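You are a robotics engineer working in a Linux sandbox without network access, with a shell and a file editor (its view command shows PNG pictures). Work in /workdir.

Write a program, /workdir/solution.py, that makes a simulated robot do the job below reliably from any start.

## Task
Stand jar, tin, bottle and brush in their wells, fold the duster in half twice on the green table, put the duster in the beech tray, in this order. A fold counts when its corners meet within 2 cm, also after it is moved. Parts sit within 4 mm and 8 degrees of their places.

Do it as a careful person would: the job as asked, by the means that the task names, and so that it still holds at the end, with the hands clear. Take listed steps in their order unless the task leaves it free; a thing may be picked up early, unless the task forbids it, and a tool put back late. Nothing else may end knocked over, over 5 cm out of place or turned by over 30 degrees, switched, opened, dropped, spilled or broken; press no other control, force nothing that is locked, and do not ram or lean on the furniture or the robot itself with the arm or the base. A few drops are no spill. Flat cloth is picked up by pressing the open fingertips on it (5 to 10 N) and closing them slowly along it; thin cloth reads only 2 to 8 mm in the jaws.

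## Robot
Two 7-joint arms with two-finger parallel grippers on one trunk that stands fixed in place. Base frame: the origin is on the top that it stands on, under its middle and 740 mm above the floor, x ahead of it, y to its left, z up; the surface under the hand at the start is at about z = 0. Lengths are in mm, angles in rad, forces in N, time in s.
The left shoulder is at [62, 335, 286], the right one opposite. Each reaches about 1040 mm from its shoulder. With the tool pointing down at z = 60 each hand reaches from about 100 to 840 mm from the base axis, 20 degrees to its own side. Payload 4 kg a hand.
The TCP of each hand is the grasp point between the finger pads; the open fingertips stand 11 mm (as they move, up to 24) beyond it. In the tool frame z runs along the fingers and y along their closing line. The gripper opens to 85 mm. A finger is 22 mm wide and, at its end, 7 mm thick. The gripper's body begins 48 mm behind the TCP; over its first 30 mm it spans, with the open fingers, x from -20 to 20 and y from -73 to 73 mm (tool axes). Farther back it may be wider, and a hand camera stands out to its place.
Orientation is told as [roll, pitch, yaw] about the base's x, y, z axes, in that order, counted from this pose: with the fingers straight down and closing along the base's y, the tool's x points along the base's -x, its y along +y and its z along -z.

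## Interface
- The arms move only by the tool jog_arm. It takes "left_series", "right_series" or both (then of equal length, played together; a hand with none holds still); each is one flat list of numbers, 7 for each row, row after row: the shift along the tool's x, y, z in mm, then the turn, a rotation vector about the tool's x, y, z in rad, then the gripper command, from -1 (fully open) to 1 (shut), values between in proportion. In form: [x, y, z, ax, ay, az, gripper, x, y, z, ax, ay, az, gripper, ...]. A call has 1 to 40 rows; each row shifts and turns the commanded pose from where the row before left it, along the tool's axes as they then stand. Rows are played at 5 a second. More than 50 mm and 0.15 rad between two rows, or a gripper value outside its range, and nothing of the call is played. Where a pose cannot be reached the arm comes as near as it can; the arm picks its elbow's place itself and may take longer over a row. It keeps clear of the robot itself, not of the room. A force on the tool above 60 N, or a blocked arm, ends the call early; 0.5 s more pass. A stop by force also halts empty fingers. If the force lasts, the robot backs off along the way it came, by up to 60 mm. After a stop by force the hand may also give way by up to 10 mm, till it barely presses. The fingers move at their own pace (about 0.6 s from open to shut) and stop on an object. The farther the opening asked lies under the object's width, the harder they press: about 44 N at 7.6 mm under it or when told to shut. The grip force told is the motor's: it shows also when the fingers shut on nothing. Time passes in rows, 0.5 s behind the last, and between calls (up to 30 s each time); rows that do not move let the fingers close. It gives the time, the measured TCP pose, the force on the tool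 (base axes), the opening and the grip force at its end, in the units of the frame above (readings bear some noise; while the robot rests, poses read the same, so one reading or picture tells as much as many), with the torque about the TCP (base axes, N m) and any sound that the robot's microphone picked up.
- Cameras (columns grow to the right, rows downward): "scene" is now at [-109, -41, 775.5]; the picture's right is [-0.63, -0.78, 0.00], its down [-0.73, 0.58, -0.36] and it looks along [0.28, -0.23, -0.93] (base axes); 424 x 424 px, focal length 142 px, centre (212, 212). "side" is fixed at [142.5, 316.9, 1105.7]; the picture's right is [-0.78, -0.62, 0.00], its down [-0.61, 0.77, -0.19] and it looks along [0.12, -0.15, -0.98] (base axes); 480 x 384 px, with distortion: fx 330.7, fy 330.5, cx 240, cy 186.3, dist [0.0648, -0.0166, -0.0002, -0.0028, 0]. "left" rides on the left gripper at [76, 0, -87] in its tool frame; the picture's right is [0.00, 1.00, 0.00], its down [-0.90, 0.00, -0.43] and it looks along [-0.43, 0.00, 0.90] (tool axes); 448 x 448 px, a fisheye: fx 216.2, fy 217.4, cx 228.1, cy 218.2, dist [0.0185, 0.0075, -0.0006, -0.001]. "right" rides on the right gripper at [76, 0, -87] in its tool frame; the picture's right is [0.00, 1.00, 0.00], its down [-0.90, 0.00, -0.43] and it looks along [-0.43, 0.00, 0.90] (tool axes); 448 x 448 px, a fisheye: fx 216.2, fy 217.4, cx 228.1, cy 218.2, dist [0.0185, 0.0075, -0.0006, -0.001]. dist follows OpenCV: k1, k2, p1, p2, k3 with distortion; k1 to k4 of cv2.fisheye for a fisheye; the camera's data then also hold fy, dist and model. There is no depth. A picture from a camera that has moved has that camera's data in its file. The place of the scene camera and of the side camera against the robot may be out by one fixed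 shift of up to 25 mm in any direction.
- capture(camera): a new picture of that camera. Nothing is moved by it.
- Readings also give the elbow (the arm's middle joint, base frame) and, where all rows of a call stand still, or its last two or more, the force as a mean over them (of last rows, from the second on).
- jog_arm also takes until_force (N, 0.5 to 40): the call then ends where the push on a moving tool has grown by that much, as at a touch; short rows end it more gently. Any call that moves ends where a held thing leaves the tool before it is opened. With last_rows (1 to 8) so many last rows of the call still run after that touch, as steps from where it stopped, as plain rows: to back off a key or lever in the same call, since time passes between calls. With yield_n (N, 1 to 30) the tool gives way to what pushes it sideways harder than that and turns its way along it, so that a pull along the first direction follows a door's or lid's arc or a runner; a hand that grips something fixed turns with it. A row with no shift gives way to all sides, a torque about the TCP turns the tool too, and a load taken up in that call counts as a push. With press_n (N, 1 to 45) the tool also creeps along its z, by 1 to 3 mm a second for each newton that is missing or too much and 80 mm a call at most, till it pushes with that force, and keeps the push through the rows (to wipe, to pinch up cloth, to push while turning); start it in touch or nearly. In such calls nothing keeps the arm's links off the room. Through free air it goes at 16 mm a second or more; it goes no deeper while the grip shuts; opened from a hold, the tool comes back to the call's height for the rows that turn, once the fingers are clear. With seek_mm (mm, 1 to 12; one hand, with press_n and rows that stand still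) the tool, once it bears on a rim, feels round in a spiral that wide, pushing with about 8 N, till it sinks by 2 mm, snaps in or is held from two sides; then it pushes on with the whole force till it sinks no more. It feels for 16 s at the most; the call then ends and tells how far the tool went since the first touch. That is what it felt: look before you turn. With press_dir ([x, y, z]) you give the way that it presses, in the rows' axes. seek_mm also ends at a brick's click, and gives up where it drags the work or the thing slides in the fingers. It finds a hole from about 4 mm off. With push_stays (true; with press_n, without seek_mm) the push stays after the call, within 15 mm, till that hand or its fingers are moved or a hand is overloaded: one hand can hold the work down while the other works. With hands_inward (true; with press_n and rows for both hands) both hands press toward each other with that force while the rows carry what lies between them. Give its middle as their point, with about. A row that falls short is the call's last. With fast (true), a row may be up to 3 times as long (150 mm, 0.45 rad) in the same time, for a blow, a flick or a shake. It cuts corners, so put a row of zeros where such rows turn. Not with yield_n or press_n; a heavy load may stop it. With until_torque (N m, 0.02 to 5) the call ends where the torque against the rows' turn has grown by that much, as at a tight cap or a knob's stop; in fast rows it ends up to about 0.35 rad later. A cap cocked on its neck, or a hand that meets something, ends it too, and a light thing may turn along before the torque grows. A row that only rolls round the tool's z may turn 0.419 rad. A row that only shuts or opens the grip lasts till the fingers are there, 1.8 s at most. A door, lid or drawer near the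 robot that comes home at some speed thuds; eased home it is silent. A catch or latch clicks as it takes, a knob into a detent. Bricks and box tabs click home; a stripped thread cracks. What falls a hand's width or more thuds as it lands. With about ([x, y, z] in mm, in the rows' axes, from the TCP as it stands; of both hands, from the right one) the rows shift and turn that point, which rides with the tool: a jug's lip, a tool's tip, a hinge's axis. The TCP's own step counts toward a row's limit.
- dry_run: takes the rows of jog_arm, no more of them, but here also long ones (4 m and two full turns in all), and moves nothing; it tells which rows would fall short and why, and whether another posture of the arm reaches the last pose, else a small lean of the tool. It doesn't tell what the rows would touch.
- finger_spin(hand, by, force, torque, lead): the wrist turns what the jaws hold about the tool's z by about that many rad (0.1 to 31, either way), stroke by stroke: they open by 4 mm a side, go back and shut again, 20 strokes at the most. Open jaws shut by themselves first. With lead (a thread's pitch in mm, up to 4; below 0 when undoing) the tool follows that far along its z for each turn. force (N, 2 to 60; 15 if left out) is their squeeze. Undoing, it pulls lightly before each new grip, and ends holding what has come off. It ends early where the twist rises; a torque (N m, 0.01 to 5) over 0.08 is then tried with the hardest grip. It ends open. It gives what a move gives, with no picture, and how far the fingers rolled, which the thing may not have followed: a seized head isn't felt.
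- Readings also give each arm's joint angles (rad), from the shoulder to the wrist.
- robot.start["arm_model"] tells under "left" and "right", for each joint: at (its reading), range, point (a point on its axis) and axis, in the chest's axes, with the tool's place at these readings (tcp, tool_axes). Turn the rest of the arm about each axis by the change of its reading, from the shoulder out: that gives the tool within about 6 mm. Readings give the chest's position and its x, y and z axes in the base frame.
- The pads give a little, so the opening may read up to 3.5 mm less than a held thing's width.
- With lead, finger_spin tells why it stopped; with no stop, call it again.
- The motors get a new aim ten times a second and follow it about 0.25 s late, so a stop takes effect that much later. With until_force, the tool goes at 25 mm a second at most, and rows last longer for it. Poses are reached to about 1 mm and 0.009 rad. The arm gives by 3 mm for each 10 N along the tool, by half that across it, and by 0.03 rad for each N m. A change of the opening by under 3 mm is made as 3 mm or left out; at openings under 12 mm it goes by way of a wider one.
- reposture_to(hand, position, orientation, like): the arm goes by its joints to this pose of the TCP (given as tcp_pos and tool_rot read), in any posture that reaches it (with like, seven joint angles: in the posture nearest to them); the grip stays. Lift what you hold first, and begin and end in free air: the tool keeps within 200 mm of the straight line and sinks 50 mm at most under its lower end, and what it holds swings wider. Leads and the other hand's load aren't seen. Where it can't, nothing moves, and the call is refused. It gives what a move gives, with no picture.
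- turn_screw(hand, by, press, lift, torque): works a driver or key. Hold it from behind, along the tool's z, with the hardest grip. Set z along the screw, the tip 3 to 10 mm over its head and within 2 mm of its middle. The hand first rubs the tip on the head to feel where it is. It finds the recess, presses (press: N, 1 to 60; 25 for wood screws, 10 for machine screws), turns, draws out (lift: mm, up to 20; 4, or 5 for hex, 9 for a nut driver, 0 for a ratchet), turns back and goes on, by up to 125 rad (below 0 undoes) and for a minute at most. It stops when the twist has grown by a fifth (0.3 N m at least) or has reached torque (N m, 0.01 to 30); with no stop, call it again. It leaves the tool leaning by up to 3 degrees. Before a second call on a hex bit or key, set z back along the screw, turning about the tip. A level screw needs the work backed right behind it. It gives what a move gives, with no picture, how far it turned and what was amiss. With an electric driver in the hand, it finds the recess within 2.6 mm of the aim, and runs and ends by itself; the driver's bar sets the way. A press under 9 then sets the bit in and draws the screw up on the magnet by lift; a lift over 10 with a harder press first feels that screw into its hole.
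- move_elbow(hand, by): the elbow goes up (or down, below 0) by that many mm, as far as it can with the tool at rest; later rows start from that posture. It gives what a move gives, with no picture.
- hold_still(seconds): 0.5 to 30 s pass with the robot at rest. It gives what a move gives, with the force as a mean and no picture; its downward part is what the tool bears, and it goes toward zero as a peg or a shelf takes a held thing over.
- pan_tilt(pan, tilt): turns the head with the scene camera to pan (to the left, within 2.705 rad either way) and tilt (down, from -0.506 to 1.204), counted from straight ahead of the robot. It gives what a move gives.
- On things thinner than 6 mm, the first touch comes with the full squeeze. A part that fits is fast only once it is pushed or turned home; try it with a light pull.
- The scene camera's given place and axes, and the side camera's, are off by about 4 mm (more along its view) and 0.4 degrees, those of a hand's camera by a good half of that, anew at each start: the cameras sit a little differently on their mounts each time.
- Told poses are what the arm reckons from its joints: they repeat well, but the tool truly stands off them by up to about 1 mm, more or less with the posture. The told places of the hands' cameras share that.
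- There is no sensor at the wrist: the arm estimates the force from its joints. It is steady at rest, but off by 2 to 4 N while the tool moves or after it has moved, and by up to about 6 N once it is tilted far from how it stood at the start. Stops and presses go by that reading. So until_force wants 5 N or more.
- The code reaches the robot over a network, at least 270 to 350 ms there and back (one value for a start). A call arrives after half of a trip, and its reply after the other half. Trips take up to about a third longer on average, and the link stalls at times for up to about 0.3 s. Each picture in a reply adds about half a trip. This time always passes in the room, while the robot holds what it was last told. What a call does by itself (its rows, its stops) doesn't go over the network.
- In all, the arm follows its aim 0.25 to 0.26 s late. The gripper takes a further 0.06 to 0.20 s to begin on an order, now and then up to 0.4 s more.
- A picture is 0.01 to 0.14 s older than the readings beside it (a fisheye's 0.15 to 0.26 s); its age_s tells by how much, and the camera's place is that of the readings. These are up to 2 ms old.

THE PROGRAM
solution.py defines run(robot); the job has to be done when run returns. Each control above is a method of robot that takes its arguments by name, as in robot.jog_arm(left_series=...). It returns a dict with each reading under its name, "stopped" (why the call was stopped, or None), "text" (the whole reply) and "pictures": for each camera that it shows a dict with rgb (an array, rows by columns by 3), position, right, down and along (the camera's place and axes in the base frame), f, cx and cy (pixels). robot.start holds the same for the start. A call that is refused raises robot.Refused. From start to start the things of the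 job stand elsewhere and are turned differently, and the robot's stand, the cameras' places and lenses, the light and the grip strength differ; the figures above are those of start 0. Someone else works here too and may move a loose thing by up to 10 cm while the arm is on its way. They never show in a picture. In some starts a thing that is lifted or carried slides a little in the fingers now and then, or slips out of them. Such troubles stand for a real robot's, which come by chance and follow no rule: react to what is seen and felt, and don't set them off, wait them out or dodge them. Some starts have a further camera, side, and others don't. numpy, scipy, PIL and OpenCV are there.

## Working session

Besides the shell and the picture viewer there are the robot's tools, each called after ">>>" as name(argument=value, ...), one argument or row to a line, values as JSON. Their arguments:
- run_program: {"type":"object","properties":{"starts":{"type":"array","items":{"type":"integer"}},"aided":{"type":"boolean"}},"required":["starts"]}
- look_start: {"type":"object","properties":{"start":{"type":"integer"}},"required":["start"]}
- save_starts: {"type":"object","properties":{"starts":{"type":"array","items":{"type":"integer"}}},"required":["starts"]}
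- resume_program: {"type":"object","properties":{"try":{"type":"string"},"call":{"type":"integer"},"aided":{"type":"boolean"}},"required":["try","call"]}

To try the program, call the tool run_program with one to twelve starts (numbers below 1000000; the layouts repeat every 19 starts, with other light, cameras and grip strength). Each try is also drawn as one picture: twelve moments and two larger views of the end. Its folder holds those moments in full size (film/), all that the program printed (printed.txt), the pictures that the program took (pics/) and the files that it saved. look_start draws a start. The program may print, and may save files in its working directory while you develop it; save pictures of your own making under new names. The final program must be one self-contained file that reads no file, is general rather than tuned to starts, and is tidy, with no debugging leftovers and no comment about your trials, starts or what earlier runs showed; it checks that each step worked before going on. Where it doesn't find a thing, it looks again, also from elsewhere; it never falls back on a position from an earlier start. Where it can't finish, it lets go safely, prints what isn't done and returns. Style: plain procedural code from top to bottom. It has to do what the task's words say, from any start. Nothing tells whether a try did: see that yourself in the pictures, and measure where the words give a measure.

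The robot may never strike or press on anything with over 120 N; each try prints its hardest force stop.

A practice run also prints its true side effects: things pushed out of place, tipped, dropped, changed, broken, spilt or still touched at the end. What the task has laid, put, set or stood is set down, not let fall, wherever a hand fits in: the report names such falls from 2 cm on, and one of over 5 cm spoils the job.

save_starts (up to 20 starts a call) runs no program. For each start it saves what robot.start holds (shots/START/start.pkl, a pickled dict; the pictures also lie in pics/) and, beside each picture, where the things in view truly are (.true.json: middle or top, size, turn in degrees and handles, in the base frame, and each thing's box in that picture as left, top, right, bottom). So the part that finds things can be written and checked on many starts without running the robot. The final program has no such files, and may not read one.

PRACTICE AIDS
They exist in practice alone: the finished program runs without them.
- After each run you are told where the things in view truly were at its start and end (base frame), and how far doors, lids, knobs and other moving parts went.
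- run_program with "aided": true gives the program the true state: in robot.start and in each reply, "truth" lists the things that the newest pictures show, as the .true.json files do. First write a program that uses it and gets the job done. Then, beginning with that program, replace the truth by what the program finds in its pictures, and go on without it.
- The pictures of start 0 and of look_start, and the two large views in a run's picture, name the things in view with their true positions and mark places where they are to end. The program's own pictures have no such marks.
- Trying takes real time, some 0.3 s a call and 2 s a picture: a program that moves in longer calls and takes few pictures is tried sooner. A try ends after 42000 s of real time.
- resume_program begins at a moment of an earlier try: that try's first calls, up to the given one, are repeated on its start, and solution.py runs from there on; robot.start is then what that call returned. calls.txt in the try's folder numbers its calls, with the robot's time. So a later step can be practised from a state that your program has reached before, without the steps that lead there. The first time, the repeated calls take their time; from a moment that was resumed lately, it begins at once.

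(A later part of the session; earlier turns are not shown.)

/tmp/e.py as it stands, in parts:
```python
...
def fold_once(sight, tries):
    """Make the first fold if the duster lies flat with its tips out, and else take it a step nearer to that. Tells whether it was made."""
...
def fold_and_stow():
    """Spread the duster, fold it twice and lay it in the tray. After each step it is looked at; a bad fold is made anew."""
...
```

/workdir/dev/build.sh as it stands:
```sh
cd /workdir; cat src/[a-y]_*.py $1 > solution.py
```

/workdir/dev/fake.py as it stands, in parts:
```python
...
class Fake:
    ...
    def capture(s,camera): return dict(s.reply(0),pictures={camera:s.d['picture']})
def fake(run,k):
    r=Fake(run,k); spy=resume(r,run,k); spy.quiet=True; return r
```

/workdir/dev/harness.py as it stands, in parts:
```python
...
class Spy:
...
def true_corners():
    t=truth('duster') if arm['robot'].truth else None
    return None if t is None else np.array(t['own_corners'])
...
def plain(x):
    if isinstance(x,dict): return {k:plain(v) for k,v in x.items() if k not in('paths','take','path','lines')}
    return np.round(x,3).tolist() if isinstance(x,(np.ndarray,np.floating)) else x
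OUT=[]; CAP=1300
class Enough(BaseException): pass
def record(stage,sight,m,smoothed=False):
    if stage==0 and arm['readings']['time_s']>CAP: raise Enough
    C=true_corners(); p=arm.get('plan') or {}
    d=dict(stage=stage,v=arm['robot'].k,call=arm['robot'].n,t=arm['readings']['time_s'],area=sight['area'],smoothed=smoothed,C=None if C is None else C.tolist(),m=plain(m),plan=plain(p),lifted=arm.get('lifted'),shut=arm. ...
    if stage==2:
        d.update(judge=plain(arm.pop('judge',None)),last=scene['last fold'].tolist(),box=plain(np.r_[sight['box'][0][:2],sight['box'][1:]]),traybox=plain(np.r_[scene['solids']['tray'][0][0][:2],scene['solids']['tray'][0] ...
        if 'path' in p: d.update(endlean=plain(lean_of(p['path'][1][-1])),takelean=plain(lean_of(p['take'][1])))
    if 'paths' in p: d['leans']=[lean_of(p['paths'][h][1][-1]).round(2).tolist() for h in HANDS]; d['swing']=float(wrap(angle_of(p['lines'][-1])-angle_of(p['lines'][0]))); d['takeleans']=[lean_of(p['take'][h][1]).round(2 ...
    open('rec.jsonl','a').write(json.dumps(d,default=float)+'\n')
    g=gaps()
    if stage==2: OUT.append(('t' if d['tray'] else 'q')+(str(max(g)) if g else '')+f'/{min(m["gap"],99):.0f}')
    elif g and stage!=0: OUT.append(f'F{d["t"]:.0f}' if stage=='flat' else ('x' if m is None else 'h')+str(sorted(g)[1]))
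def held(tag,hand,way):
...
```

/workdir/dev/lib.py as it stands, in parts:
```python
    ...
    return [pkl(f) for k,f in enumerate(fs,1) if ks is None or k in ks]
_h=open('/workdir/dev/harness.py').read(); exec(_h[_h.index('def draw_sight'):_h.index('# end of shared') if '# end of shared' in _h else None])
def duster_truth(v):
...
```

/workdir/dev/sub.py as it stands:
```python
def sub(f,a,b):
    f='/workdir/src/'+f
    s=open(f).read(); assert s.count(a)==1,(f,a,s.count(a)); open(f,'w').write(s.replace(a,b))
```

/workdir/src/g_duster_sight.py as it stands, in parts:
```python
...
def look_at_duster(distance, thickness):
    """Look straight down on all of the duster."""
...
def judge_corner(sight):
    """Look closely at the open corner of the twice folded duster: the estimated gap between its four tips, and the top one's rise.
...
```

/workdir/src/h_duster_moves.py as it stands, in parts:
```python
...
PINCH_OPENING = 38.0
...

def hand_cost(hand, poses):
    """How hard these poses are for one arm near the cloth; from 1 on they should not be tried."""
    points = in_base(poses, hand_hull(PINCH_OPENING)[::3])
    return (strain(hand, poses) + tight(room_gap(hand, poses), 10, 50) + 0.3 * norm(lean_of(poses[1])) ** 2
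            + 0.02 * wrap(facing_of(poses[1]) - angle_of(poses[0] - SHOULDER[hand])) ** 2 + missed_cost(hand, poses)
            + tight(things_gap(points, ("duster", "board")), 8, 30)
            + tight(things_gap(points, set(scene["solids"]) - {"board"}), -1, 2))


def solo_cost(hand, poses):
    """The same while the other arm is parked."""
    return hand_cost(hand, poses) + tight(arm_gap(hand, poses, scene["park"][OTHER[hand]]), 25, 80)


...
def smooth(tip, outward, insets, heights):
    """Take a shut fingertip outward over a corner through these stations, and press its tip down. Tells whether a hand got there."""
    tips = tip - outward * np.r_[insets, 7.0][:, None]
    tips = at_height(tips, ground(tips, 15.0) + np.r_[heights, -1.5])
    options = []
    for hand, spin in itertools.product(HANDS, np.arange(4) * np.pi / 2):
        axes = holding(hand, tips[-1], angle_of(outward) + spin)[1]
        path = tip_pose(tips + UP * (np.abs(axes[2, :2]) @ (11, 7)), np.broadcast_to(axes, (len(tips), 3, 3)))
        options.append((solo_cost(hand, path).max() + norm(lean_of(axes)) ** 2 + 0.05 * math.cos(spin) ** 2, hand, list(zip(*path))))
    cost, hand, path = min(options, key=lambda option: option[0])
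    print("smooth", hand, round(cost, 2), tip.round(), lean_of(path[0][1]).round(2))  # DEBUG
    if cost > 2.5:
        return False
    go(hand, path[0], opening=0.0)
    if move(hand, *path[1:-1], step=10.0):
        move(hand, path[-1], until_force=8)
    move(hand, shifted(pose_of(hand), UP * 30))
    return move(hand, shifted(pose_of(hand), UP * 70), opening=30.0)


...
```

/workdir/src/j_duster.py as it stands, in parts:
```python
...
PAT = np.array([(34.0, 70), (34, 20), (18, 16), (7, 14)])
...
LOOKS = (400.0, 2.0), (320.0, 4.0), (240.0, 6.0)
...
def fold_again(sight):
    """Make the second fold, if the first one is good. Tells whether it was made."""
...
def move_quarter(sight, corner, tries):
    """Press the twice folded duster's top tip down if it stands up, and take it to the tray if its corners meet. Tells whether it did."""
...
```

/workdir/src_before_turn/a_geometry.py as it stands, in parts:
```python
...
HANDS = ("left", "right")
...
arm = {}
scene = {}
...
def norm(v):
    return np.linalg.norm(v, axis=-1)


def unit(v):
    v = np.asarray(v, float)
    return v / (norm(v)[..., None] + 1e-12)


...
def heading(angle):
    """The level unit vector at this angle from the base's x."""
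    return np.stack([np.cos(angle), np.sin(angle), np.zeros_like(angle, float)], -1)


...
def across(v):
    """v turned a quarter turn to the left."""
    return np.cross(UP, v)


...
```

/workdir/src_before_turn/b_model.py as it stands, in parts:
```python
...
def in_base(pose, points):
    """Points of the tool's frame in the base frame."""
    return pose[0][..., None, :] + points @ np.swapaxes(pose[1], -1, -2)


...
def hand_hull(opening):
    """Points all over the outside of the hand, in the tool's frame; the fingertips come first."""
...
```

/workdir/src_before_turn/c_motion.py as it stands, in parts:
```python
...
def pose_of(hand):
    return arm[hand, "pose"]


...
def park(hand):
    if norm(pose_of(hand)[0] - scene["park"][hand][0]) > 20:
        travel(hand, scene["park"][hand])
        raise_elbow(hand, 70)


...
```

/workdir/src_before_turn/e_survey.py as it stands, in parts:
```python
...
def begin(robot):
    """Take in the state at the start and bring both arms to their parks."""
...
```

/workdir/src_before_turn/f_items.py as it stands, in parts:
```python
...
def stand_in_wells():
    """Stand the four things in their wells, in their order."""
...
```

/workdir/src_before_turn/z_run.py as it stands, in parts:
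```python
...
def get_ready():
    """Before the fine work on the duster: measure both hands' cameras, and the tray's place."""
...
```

```bash
cd /workdir; python - <<'E'
s=open('dev/harness.py').read()
s=s.replace("""    return np.round(x,3).tolist() if isinstance(x,(np.ndarray,np.floating)) else x""","""    if isinstance(x,(list,tuple)): return [plain(v) for v in x]
    if isinstance(x,np.bool_): return bool(x)
    return np.round(x,3).tolist() if isinstance(x,(np.ndarray,np.floating)) else x""")
s=s.replace("""    elif g and stage!=0: OUT""","""    elif stage in('curled','turned','rises','stroked'):
        if g: OUT.append(stage[0].upper()+flat_code(C))
    elif g and stage!=0: OUT""")
s=s.replace("def record(stage","""def flat_code(C):
    m=C.mean(0); return '['+','.join(f"{norm((c-m)[:2])-200:.0f}z{c[2]:.0f}" for c in C[[1,3]])+']'
def record(stage""")
open('dev/harness.py','w').write(s)
E
cat > dev/x61.py <<'E'
final_run=run
_release=release_duster
def release_duster(): OUT.append('!'); _release()
_smooth=smooth
def smooth(tip,outward,insets,heights):
    if not arm['robot'].truth: return _smooth(tip,outward,insets,heights)
    C0=true_corners(); ok=_smooth(tip,outward,insets,heights)
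    hand=min(HANDS,key=lambda h:norm(pose_of(h)[0]-tip)); capture(hand); C=true_corners()
    if C is not None and C0 is not None:
        f=lambda C:np.c_[(C-tip)@outward,(C-tip)@across(outward),C[:,2]].round().tolist()
        d=dict(stage='smooth',ok=bool(ok),v=arm['robot'].k,call=arm['robot'].n,t=arm['readings']['time_s'],n=len(insets),before=f(C0),after=f(C),insets=plain(insets))
        open('rec.jsonl','a').write(json.dumps(d,default=float)+'\n')
    OUT.append('s' if ok else 'ns')
    return ok
CAP=1500
def run(robot):
    global CAP,PAT_RISE
    spy=Spy(robot); spy.quiet=True
    if not spy.truth:
        CAP=1e9; return final_run(spy)
    PAT_RISE=-99
    try:
        begin(spy); stand_in_wells(); OUT.append(f'I{arm["readings"]["time_s"]:.0f}')
        get_ready()
        fold_and_stow(); OUT.append(f'DONE{arm["readings"]["time_s"]:.0f}')
    except Trouble as t: print('TROUBLE',t)
    except Enough: OUT.append('cap')
    except Exception: print('TROUBLE',traceback.format_exc()[-600:])
    try:
        _release()
        for h in HANDS: park(h)
    except Exception: print('TROUBLE',traceback.format_exc()[-400:])
    print('!',' '.join(OUT))
E
sh dev/build.sh "src/z_run.py dev/harness.py dev/x61.py"
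cat > /tmp/t1.py <<'E'
exec(open('/workdir/dev/fake.py').read())
import time as T
print=builtins.print
CAP=1e9
for run_,k in (('139_start104',37),('139_start112',36)):
    r=fake(run_,k); t=T.time()
    tries=collections.Counter()
    sight=look_at_duster(*LOOKS[0])
    print('RESULT',fold_once(sight,tries),dict(tries),T.time()-t,OUT)
E
python /tmp/t1.py 2>&1 | cut -c1-260 | tail -70
```

```text
sight v001 t=660 area 0.98 whole True [(1.02, [505.0, 22.0]), (1.02, [346.0, 234.0]), (1.02, [555.0, 393.0]), (0.72, [702.0, 178.0])]
   true [[557.0, 425.0, 1.0], [711.0, 177.0, 1.0], [502.0, -11.0, 1.0], [332.0, 236.0, 1.0]] 0.96 gaps [292, 439, 281, 294, 384, 300]
corners [([561.0, 425.0], 4.3, True), ([314.0, 239.0], 9.2, True), ([502.0, -10.0], -0.5, True), ([732.0, 167.0], 14.1, True)]
turn plan 0.6
rise 18.4 18.5 [0.56 0.56]
smooth left 0.06 [732. 167.   0.] [-0.1   0.02  0.  ]
pair 0.6 272 [[398.0, 282.0, 0.0], [565.0, 67.0, 0.0]] -> [[528.0, 496.0, 11.0], [552.0, 224.0, 11.0]] [1.   0.09 0.  ]
pressed {'left': -1.0, 'right': -1.0} [-0.1, -3.0]
lifted [4.0, 4.0]
sight v005 t=732 area 0.98 whole True [(1.02, [505.0, 23.0]), (1.02, [346.0, 234.0]), (1.02, [555.0, 393.0]), (0.73, [702.0, 178.0])]
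   true [[557.0, 425.0, 1.0], [711.0, 177.0, 1.0], [502.0, -11.0, 1.0], [332.0, 236.0, 1.0]] 0.96 gaps [292, 439, 281, 294, 384, 300]
corners [([561.0, 425.0], 5.4, True), ([314.0, 240.0], 9.7, True), ([502.0, -10.0], -0.2, True), ([732.0, 167.0], 14.6, True)]
rise 32.7 33.6 [0.52 0.52]
back plan inf
RESULT False {'flat': 0, 'turns': 1} 5.429100513458252 ['C[-12z1,-4z1]', 's', 'T[-12z1,-4z1]']
sight v001 t=656 area 0.97 whole True [(1.02, [474.0, -216.0]), (1.02, [411.0, 39.0]), (1.01, [217.0, -275.0]), (0.97, [160.0, -30.0])]
   true [[196.0, -298.0, 2.0], [133.0, -14.0, 1.0], [426.0, 68.0, 4.0], [492.0, -233.0, 1.0]] 0.94 gaps [291, 432, 304, 303, 421, 308]
corners [([428.0, 68.0], -0.7, True), ([130.0, -16.0], 5.3, True), ([201.0, -303.0], 3.2, True), ([500.0, -235.0], 6.6, True)]
line [-1.6 -2.1 -3.5] [-3.1 -5.8 -9.9] 261 [-2.  4.] [26.  20.3]
line [-1.3 -1.8 -1.6] [-3.2 -3.  -1.8] 263 [-1.8 -0.7] [26.  25.6]
line [ 0.7 -1.  -0.2] [-6.1 -4.5 -2. ] 263 [-0.7  0.2] [19.8 26.3]
rise 33.2 32.6 [0.54 0.53]
rise 27.2 28.1 [0.58 0.58]
rise 29.3 29.4 [0.55 0.56]
rise 25.9 26.0 [0.49 0.49]
pair 0.72 272 [[281.0, 12.0, 0.0], [345.0, -253.0, 0.0]] -> [[520.0, -14.0, 11.0], [520.0, -286.0, 11.0]] [ 1. -0.  0.]
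pressed {'left': -1.0, 'right': -1.0} [-2.4, -1.2]
lifted [4.0, 4.0]
RESULT True {'flat': 1} 6.142511606216431 ['C[-12z1,-4z1]', 's', 'T[-12z1,-4z1]', 'R[7z1,13z1]', 'F675']
```

```bash
cd /workdir; cat src/b_model.py; sed -n 1,220p src/c_motion.py
```

```text
# ---------------------------------------------------------------- the arms' shape and reach

def elbow_and_wrist(hand, pose):
    """Where elbow and wrist stand at this pose when the elbow is up."""
    position, axes = pose
    wrist = position - HAND * axes[..., 2]
    span = np.clip(norm(wrist - SHOULDER[hand]), 150.0, UPPER_ARM + FOREARM - 0.1)[..., None]
    toward = unit(wrist - SHOULDER[hand])
    along = (UPPER_ARM ** 2 - FOREARM ** 2 + span ** 2) / (2 * span)
    upward = unit(UP - toward * toward[..., 2:])
    return SHOULDER[hand] + toward * along + upward * np.sqrt(np.maximum(UPPER_ARM ** 2 - along ** 2, 0)), wrist


def joint_angles(hand, pose):
    """The seven joint angles at this pose when the elbow is up."""
    elbow, wrist = elbow_and_wrist(hand, pose)
    bearing = angle_of(wrist - SHOULDER[hand])
    outward = heading(bearing)
    upper, fore = elbow - SHOULDER[hand], unit(wrist - elbow)
    lift = np.arctan2(np.sum(upper * outward, -1), upper[..., 2])
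    slope = np.arctan2(np.sum(fore * outward, -1), fore[..., 2]) % (2 * np.pi)
    frame = np.stack([np.cross(across(outward), fore), across(outward), fore], -2)
    local = frame @ (pose[1] * [-1, -1, 1])
    bend = np.arccos(np.clip(local[..., 2, 2], -1, 1))
    twist = np.arctan2(local[..., 1, 2], local[..., 0, 2])
    roll = np.arctan2(local[..., 2, 1], -local[..., 2, 0])
    back = np.abs(twist) > np.pi / 2
    twist, bend, roll = wrap(twist + np.pi * back), np.where(back, -bend, bend), wrap(roll + np.pi * back)
    side = SIDE[hand]
    return np.stack([-side * bearing, lift, 0 * lift, slope - lift, side * twist, bend, side * roll], -1)


def strain(hand, pose):
    """0 for a pose that the arm holds with ease, 1 and more for one that it should not try."""
    position, axes = pose
    elbow, wrist = elbow_and_wrist(hand, pose)
    span = norm(wrist - SHOULDER[hand])
    bearing = angle_of(wrist - SHOULDER[hand])
    bend = np.arccos(np.clip(np.sum(unit(wrist - elbow) * axes[..., 2], -1), -1, 1))
    spin = np.abs(wrap(facing_of(axes) - bearing))
    limits = [(span - 670) / 52, (310 - span) / 52, (bend - 1.65) / 0.3, (spin - 2.2) / 0.55,
              (np.abs(bearing) - 2.0) / 0.5, (200 - norm((wrist - SHOULDER[hand])[..., :2])) / 70,
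              (160 - norm((position - SHOULDER[hand])[..., :2])) / 45]
    return np.maximum(np.max(limits, axis=0), 0) ** 2


def lean_of(axes):
    """The level vector along which the wrist leans, as long as the lean's angle."""
    back = -axes[..., 2]
    return unit(at_height(back)) * np.arccos(np.clip(back[..., 2:], -1, 1))


def facing_of(axes):
    """The angle toward which the camera would stand if the tool did not lean."""
    back, x = -axes[..., 2], axes[..., 0]
    return angle_of(x - back * x[..., 2:] / (1 + back[..., 2:]))


def arm_balls(hand, pose):
    """Balls that cover the arm at this pose: their middles and radii."""
    position, axes = pose
    elbow, wrist = elbow_and_wrist(hand, pose)
    shoulder = SHOULDER[hand] + 0 * wrist
    links = [shoulder - UP * z for z in (240, 160, 80)]
    links += [shoulder + (elbow - shoulder) * s for s in np.linspace(0, 1, 6)]
    links += [elbow + (wrist - elbow) * s for s in (0.25, 0.5, 0.75, 1)]
    parts = np.array([[0, 0, -245, 46], [0, 0, -180, 42], [0, 0, -120, 40], [80, 0, -101, 22], [62, 25, -155, 26],
                      [62, -25, -155, 26], [-40, 0, -101, 24], [0, 44, -62, 28], [0, -44, -62, 28], [0, 0, 0, 24]], float)
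    middles = np.concatenate([np.stack(links, -2), in_base(pose, parts[:, :3])], -2)
    return middles, np.concatenate([np.full(len(links), 50.0), parts[:, 3]])


def in_base(pose, points):
    """Points of the tool's frame in the base frame."""
    return pose[0][..., None, :] + points @ np.swapaxes(pose[1], -1, -2)


def distances(these, those):
    """The distance of each of these points from each of those."""
    squares = np.sum(these ** 2, -1)[..., :, None] + np.sum(those ** 2, -1)[..., None, :]
    return np.sqrt(np.maximum(squares - 2 * these @ np.swapaxes(those, -1, -2), 0))


def ball_gaps(hand, pose, other_pose):
    """The gap between each ball of this arm and each ball of the other one."""
    mine, my_radii = arm_balls(hand, pose)
    theirs, their_radii = arm_balls(OTHER[hand], other_pose)
    return distances(mine, theirs) - my_radii[:, None] - their_radii


def arm_gap(hand, pose, other_pose):
    """The least gap between this arm and the other one."""
    return ball_gaps(hand, pose, other_pose).min((-1, -2))


def room_gap(hand, pose):
    """The least gap between the arm and the mast, its own foot, or the room beyond the table's back and ends."""
    middles, radii = arm_balls(hand, pose)
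    middle, angle, length, width = scene["table"]
    front = -across(heading(angle))
    gaps = [np.min(distances(middles, MAST[:, :3]) - MAST[:, 3], -1) - radii,
            (middles - middle) @ front + width / 2 + 30 - radii,
            length / 2 + 280 - np.abs((middles - middle) @ heading(angle)) - radii]
    own = norm((middles[..., 13:, :] - SHOULDER[hand])[..., :2]) - 50 - radii[13:]
    return np.minimum(np.min(gaps, axis=(0, -1)), np.min(own, -1))


def feet_gap(points):
    """The level distance of points from the feet of the arms and of the mast."""
    return np.min([norm((points - foot)[..., :2]) - 55 for foot in (*SHOULDER.values(), MAST[0, :3], MAST[3, :3])], 0)


def hand_hull(opening):
    """Points all over the outside of the hand, in the tool's frame; the fingertips come first."""
    half, tip = opening / 2, tip_length(opening)
    outline = [(half, tip, 11), (half + 7, tip, 11), (half + 8, tip - 18, 11), (half + 13, tip - 35, 14),
               (half + 30, tip - 45, 17), (half / 2 + 52, -52, 17), (72, -78, 17), (half, tip - 35, 17),
               (20, -48, 20), (0, -48, 20), (38, -105, 20)]
    points = [(x * a, y * b, z) for y, z, x in outline for a in (-1, 1) for b in (-1, 1)]
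    parts = [(65, 12, -84), (98, 12, -96), (88, 12, -120), (55, 16, -82), (-56, 18, -82), (-56, 18, -121),
             (82, 46, -138), (82, 46, -172), (40, 46, -138)]
    points += [(x, y * b, z) for x, y, z in parts for b in (-1, 0, 1)]
    points += [(46 * math.cos(a), 46 * math.sin(a), z) for a in np.arange(8) * np.pi / 4 for z in (-150, -200, -250)]
    return np.array(points, float)


def things_gap(points, leave_out=()):
    """The least gap between these points and the things on the table."""
    gap = np.full(points.shape[:-1], 300.0)
    for name, (box, height) in scene["solids"].items():
        if name not in leave_out:
            level, above = box_distance(points, box), points[..., 2] - height
            if name == "tray":
                level = np.maximum(level, -5 - level)
            outside = np.hypot(np.maximum(level, 0), np.maximum(above, 0))
            gap = np.minimum(gap, outside + np.minimum(np.maximum(level, above), 0))
    return gap.min(-1)


def tight(gap, least, ample):
    """0 for an ample gap, 1 and more for one that is too small."""
    return np.maximum((ample - gap) / (ample - least), 0) ** 2


def missed_cost(hand, pose):
    """A cost for poses like those that the arm has failed to reach."""
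    return sum(3 * np.exp(-(norm(pose[0] - position) / 70) ** 2 - 2 * np.sum((pose[1] - axes) ** 2, (-1, -2)))
               for position, axes in arm.get((hand, "missed"), []))


def pose_cost(hand, pose):
    """How hard a pose is for one arm while the other is parked; from 1 on it should not be tried."""
    return (strain(hand, pose) + tight(room_gap(hand, pose), 15, 60) + missed_cost(hand, pose)
            + tight(arm_gap(hand, pose, scene["park"][OTHER[hand]]), 25, 80))


# ---------------------------------------------------------------- motion

def note(reply):
    """Keep the readings of a reply."""
    arm["readings"] = reply
    for hand in HANDS:
        axes = Rotation.from_euler("xyz", reply[hand + "_tool_rot"]).as_matrix() @ TOOL_DOWN
        arm[hand, "pose"] = np.array(reply[hand + "_tcp_pos"], float), axes
    return reply


def command(name, **arguments):
    """Use one of the robot's controls."""
    try:
        return note(getattr(arm["robot"], name)(**arguments))
    except arm["robot"].Refused as refusal:
        raise Trouble(f"{name} was refused ({refusal})") from refusal


def pose_of(hand):
    return arm[hand, "pose"]


def aim_of(hand):
    """The pose from which the next row counts: it differs from the true one while the hand presses."""
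    return arm.get((hand, "aim"), pose_of(hand))


def opening_of(hand):
    return arm["readings"][hand + "_opening"]


def shifted(pose, shift):
    return pose[0] + shift, pose[1]


def rows_along(paths, openings, step):
    """Cut the hands' paths into rows of equal number."""
    rows = {hand: [] for hand in paths}
    now = {hand: aim_of(hand) + (arm[hand, "opening"],) for hand in paths}
    for index in range(len(next(iter(paths.values())))):
        goal = {hand: tuple(paths[hand][index]) + (openings[hand][index],) for hand in paths}
        turns = {hand: turn_between(now[hand][1], goal[hand][1]) for hand in paths}
        count = max(max(1, math.ceil(norm(goal[hand][0] - now[hand][0]) / step), math.ceil(norm(turns[hand]) / 0.14))
                    for hand in paths)
        for hand in paths:
            for part in range(count):
                axes = now[hand][1] @ turn(turns[hand] * part / count)
                opening = now[hand][2] + (goal[hand][2] - now[hand][2]) * (part + 1) / count
                rows[hand].append([*((goal[hand][0] - now[hand][0]) / count @ axes), *(turns[hand] / count),
                                   np.clip(1 - opening / 42.5, -1, 1)])
        now = goal
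    return rows


def jog(paths, openings=None, step=45.0, pressing=False, **options):
    """Take the hands through their lists of poses together. Tells whether they got to the end."""
    if openings is None:
        openings = {hand: [arm[hand, "opening"]] * len(paths[hand]) for hand in paths}
    rows = rows_along(paths, openings, step)
    arrived = True
    for first in range(0, len(next(iter(rows.values()))), 40):
        series = {hand + "_series": [float(v) for row in rows[hand][first:first + 40] for v in row] for hand in rows}
        reply = command("jog_arm", **series, **options)
        for hand in rows:
            arm[hand, "opening"] = 42.5 * (1 - series[hand + "_series"][-1])
            arm.pop((hand, "aim"), None)
        if reply["stopped"] or "out of reach" in reply["text"]:
            arrived = False
            break
    if arrived and pressing:
        for hand in paths:
            arm[hand, "aim"] = tuple(paths[hand][-1])
    return arrived


def move(hand, *poses, opening=None, **options):
    """Take one hand through these poses in straight lines."""
    opening = arm[hand, "opening"] if opening is None else opening
    arm[hand, "opening"] = opening
    return jog({hand: poses}, **options)


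def set_opening(hand, opening, rows=1):
    """Open or shut a hand where it stands."""
    return move(hand, *[aim_of(hand)] * rows, opening=opening)


def to_polar(hand, pose):
    """A pose as seen from the arm's foot: bearing, radius, height, lean outward and sideways, spin."""
    offset = at_height(pose[0] - SHOULDER[hand])
    bearing, lean = angle_of(offset), lean_of(pose[1])
    return np.array([bearing, norm(offset), pose[0][2], lean @ heading(bearing), lean @ across(heading(bearing)),
                     wrap(facing_of(pose[1]) - bearing)])


def from_polar(hand, polar):
    bearing, radius, height, outward, sideways, spin = np.moveaxis(np.asarray(polar, float), -1, 0)
    way = heading(bearing)
    lean = way * outward[..., None] + across(way) * sideways[..., None]
    return at_height(SHOULDER[hand] + way * radius[..., None], height), tool_axes(bearing + spin, lean)


def polar_ends(hand, goal):
    """The present pose and the goal in polar terms, with the spins counted as the wrist joint counts them."""
    start, end = to_polar(hand, aim_of(hand)), to_polar(hand, goal)
    present = -SIDE[hand] * arm["readings"][hand + "_joint angles"][6]
    start[5] = present + wrap(start[5] - present)
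    wrist_bearing = angle_of(elbow_and_wrist(hand, goal)[1] - SHOULDER[hand])
    wanted = wrap(facing_of(goal[1]) - wrist_bearing)
    end[5] = wanted + wrap(end[5] - wanted)
    return start, end


def polar_path(hand, stations):
    """Poses along curves round the arm's foot through these polar stations."""
    polars = []
    for a, b in zip(stations, stations[1:]):
        positions, axes = from_polar(hand, np.linspace(a, b, 11))
        length = max(norm(np.diff(positions, axis=0)).max() / 44,
                     max(norm(turn_between(p, q)) for p, q in zip(axes, axes[1:])) / 0.135)
        polars += list(np.linspace(a, b, 1 + max(1, math.ceil(10 * length)))[1:])
    return from_polar(hand, np.array(polars))


def way_to(hand, goal, opening, lowest):
    """Poses along a low way to the goal that keeps the hand clear of everything, and what it holds over the table."""
    start, end = polar_ends(hand, goal)
    hull = np.concatenate([hand_hull(arm[hand, "opening"] if opening is None else opening), arm[hand, "load"]])
    holding_something = len(arm[hand, "load"]) > 0 or arm[hand, "opening"] < 1
    ways = []
    for floor in (lowest, lowest + 25, lowest + 50, lowest + 80, lowest + 120):
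        first, last = (np.r_[s[:2], max(s[2], floor), s[3:]] for s in (start, end))
        for radius, rise in ((None, 0), (300, 0), (400, 0), (520, 0), (300, 120), (400, 120), (520, 120)):
            between = [first + (last - first) * s for s in (0.2, 0.8) if radius]
            stations = [first, *(np.r_[s[0], radius, s[2] + rise, s[3:]] for s in between), last]
            path = polar_path(hand, [first] + stations)
            points = in_base(path, hull)
            cost = np.max(strain(hand, path) + tight(room_gap(hand, path), 15, 60)
                          + tight(arm_gap(hand, path, pose_of(OTHER[hand])), 25, 80)
                          + 3 * tight(np.minimum(things_gap(points), points[..., 2].min(-1)), 5, 16)
                          + holding_something * np.minimum(tight(-box_distance(path[0], scene["table"]), 0, 60), 1))
            ways.append((max(cost, 0.4) + 0.2 * bool(radius) + floor / 1000, stations))
            if cost < 0.4:
                break
    stations = min(ways, key=lambda way: way[0])[1]
    return zip(*polar_path(hand, [start] + [s for s in stations if norm(s - start) > 0 and norm(s - end) > 0] + [end]))


def travel(hand, goal, opening=None, lowest=150.0, step=45.0):
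    """Swing a hand to a pose. If a joint is at its end, sort the joints out and go on."""
    for attempt in range(3):
        if attempt or wrist_is_flipped(hand):
            sort_joints(hand)
        if move(hand, *way_to(hand, goal, opening, lowest), opening=opening, step=step):
            raise_elbow(hand, 130)
            return
        if arm["readings"]["stopped"]:
            break
    arm[hand, "missed"].append(goal)
    raise Trouble(f"the {hand} hand did not get there: {arm['readings']['stopped'] or 'out of reach'}")


def wrist_is_flipped(hand):
    twist, bend = arm["readings"][hand + "_joint angles"][4:6]
    return abs(twist) > 2.1 and bend < -0.3


def sort_joints(hand):
    """Bring the arm back to its usual posture, at a high pose with the wrist nearly straight, where that takes little room."""
    present = to_polar(hand, pose_of(hand))
    polars = np.array([[present[0] + swing, radius, 300, -lean, 0, np.clip(present[5], -1, 1)]
                       for swing in (0, -0.4, 0.4, -0.8, 0.8) for radius in range(380, 601, 20) for lean in np.arange(0.3, 1.2, 0.05)])
    poses = from_polar(hand, polars)
    costs = (strain(hand, poses) + tight(room_gap(hand, poses), 60, 150) + 4 * np.abs(joint_angles(hand, poses)[:, 5] - 0.25)
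             + tight(arm_gap(hand, poses, pose_of(OTHER[hand])), 60, 150) + 0.2 * np.abs(polars[:, 0] - present[0]))
    pose = from_polar(hand, polars[np.argmin(costs)])
    move(hand, *way_to(hand, pose, None, 250.0))
    print("sort", hand, arm["readings"][hand + "_joint angles"])  # DEBUG
    reposture(hand, pose)
    print("sorted", hand, arm["readings"][hand + "_joint angles"])  # DEBUG


def raise_elbow(hand, slack):
    """Bring the elbow back up if it has swung aside by more than `slack`."""
    stray = elbow_and_wrist(hand, pose_of(hand))[0] - arm["readings"][hand + "_elbow"]
    if norm(stray) > slack and stray[2] > 6:
        command("move_elbow", hand=hand, by=float(stray[2]))


def reposture(hand, goal):
    """Go to a pose in free air by the joints, ending with the elbow up."""
    angles = Rotation.from_matrix(goal[1] @ TOOL_DOWN).as_euler("xyz")
    command("reposture_to", hand=hand, position=goal[0].tolist(), orientation=angles.tolist(), like=joint_angles(hand, goal).tolist())
    arm.pop((hand, "aim"), None)


def choose_parks():
    """Give each arm a high pose on its own side that is out of the other's way."""
    scene["park"] = {}
    for hand in HANDS:
        bearings = SIDE[hand] * np.arange(1.6, -0.1, -0.1)
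        poses = from_polar(hand, [[bearing, 300, 330, 0, 0, 0] for bearing in bearings])
        gaps = room_gap(hand, poses)
        best = int(np.argmax(gaps >= min(100, gaps.max())))
        scene["park"][hand] = poses[0][best], poses[1][best]


def park(hand):
    if norm(pose_of(hand)[0] - scene["park"][hand][0]) > 20:
        travel(hand, scene["park"][hand])
        raise_elbow(hand, 70)


def go(hand, goal, **options):
    """Travel to a pose with the other arm parked."""
    park(OTHER[hand])
    travel(hand, goal, **options)
```

```bash
cd /workdir; python - <<'E'
exec(open('/workdir/dev/sub.py').read())
sub('h_duster_moves.py','''def hand_cost(hand, poses):
    """How hard these poses are for one arm near the cloth; from 1 on they should not be tried."""
    points = in_base(poses, hand_hull(PINCH_OPENING)[::3])''','''def hand_cost(hand, poses, opening=PINCH_OPENING):
    """How hard these poses are for one arm near the cloth; from 1 on they should not be tried."""
    points = in_base(poses, hand_hull(opening)[::3])''')
sub('h_duster_moves.py','''def solo_cost(hand, poses):
    """The same while the other arm is parked."""
    return hand_cost(hand, poses) +''','''def solo_cost(hand, poses, opening=PINCH_OPENING):
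    """The same while the other arm is parked."""
    return hand_cost(hand, poses, opening) +''')
sub('h_duster_moves.py','options.append((solo_cost(hand, path).max()','options.append((solo_cost(hand, path, 0.0).max()')
E
sh dev/build.sh "src/z_run.py dev/harness.py dev/x61.py"
cat > /tmp/t2.py <<'E'
exec(open('/workdir/dev/fake.py').read())
import time as T
print=builtins.print
CAP=1e9; PAT_RISE=-99
r=fake('139_start112',38); scene['limp side']=1.0
sight=look_at_duster(*LOOKS[1]); print('RESULT',fold_again(sight))
r=fake('139_start112',40); scene['last fold']=scene.get('last fold',heading(0.))
sight=look_at_duster(*LOOKS[2]); c=judge_corner(sight); record(2,sight,c); print(c); tries=collections.Counter()
c['gap']=12.
print('RESULT',move_quarter(sight,c,tries),tries)
try: print('RESULT',move_quarter(sight,c,tries),tries)
except Trouble as t: print(t)
import json
n=0
for d in sorted(glob.glob('/workdir/runs/139_*')):
    for l in open(d+'/rec.jsonl'):
        x=json.loads(l)
        if x['stage']==2 and x['tray'] and x['m']['gap']<30 and x['judge'] and n<10:
            r=fake(os.path.basename(d),x['v']); j=x['judge']; o=-unit(np.array(j['arms']).sum(0)); n+=1
            smooth(np.array(j['cross'])+o*TIP_REACH,o,*PAT.T); break
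print(OUT)
E
python /tmp/t2.py 2>&1 | cut -c1-260 | tail -70
```

```text
sight v001 t=700 area 0.52 whole True [(1.02, [403.0, -280.0]), (1.02, [408.0, -17.0])]
   true [[380.0, -304.0, 13.0], [383.0, 8.0, 3.0], [391.0, 15.0, 1.0], [396.0, -291.0, 13.0]] 0.5 gaps [312, 319, 11, 21, 299, 306]
half [136.1 134.1 131.8] [22.2 25.9 23.9] [[157.5, 162.6999969482422], [156.0, 162.89999389648438]] [[-1.7, 0.1], [-2.9, -1.5]]
second plan 1.63
pair 1.63 131 [[395.0, -145.0, 0.0], [526.0, -147.0, 0.0]] -> [[383.0, 23.0, 11.0], [497.0, -43.0, 11.0]] [0.5  0.87 0.  ]
pressed {'left': -2.0, 'right': -2.0} [-1.7, -0.5]
lifted [4.0, 4.0]
RESULT True
sight v001 t=765 area 0.28 whole True [(1.02, [335.0, -163.0])]
   true [[302.0, -172.0, 12.0], [301.0, -156.0, 1.0], [306.0, -182.0, 1.0], [305.0, -179.0, 13.0]] 0.27 gaps [19, 15, 26, 8, 26, 12]
judge [0. 5.] [7.4 7.9] 13.6 -2.2
{'gap': 16.53596617200243, 'rise': np.float64(-2.2303854811465396), 'tip': array([ 303.22803442, -173.97580959,    6.        ]), 'outward': array([-0.96460744, -0.26369012, -0.        ])}
smooth left 0.0 [ 303. -174.    6.] [ 0. -0.  0.]
RESULT True Counter({('pats', np.False_): 1})
tray 0.0 [410. 762.   0.] 85.3
the tray is not in view
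smooth left 0.94 [354. 471.  10.] [0. 0. 0.]
smooth left 0.71 [362. 780.  10.] [0. 0. 0.]
smooth left 0.67 [641. 413.  10.] [0. 0. 0.]
smooth left 0.69 [325. 699.  10.] [0. 0. 0.]
smooth left 0.9 [685. 232.  10.] [ 0. -0.  0.]
smooth left 0.77 [329. 471.  10.] [0. 0. 0.]
smooth left 0.76 [316. 631.  10.] [0. 0. 0.]
['h21', 'q26/17', 's', 's', 's', 's', 's', 's', 's', 's']
```

```bash
cd /workdir; grep -n "def ground" -A10 src/*.py
```

```text
src/e_survey.py:120:def ground(points, margin=0.0):
src/e_survey.py-121-    """The height of what a thing would rest on at these points, leaving the wells aside."""
src/e_survey.py-122-    under = [box_distance(points, scene["solids"][name][0]) < margin for name in ("holder", "board", "tray")]
src/e_survey.py-123-    return np.select(under, [HOLDER_TOP, BOARD_TOP, TRAY_FLOOR], 0.0)
src/e_survey.py-124-
src/e_survey.py-125-
src/e_survey.py-126-def lying_foot(name, middles, axis):
src/e_survey.py-127-    """The middle of the thing's foot when it lies along the axis with its middle over these points."""
src/e_survey.py-128-    under = [ground(middles + axis * s * HEIGHT[name]) for s in (-0.35, 0, 0.35)]
src/e_survey.py-129-    return at_height(middles, np.maximum(under[1], (under[0] + under[2]) / 2) + RADIUS[name]) - axis * HEIGHT[name] / 2
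src/e_survey.py-130-
```

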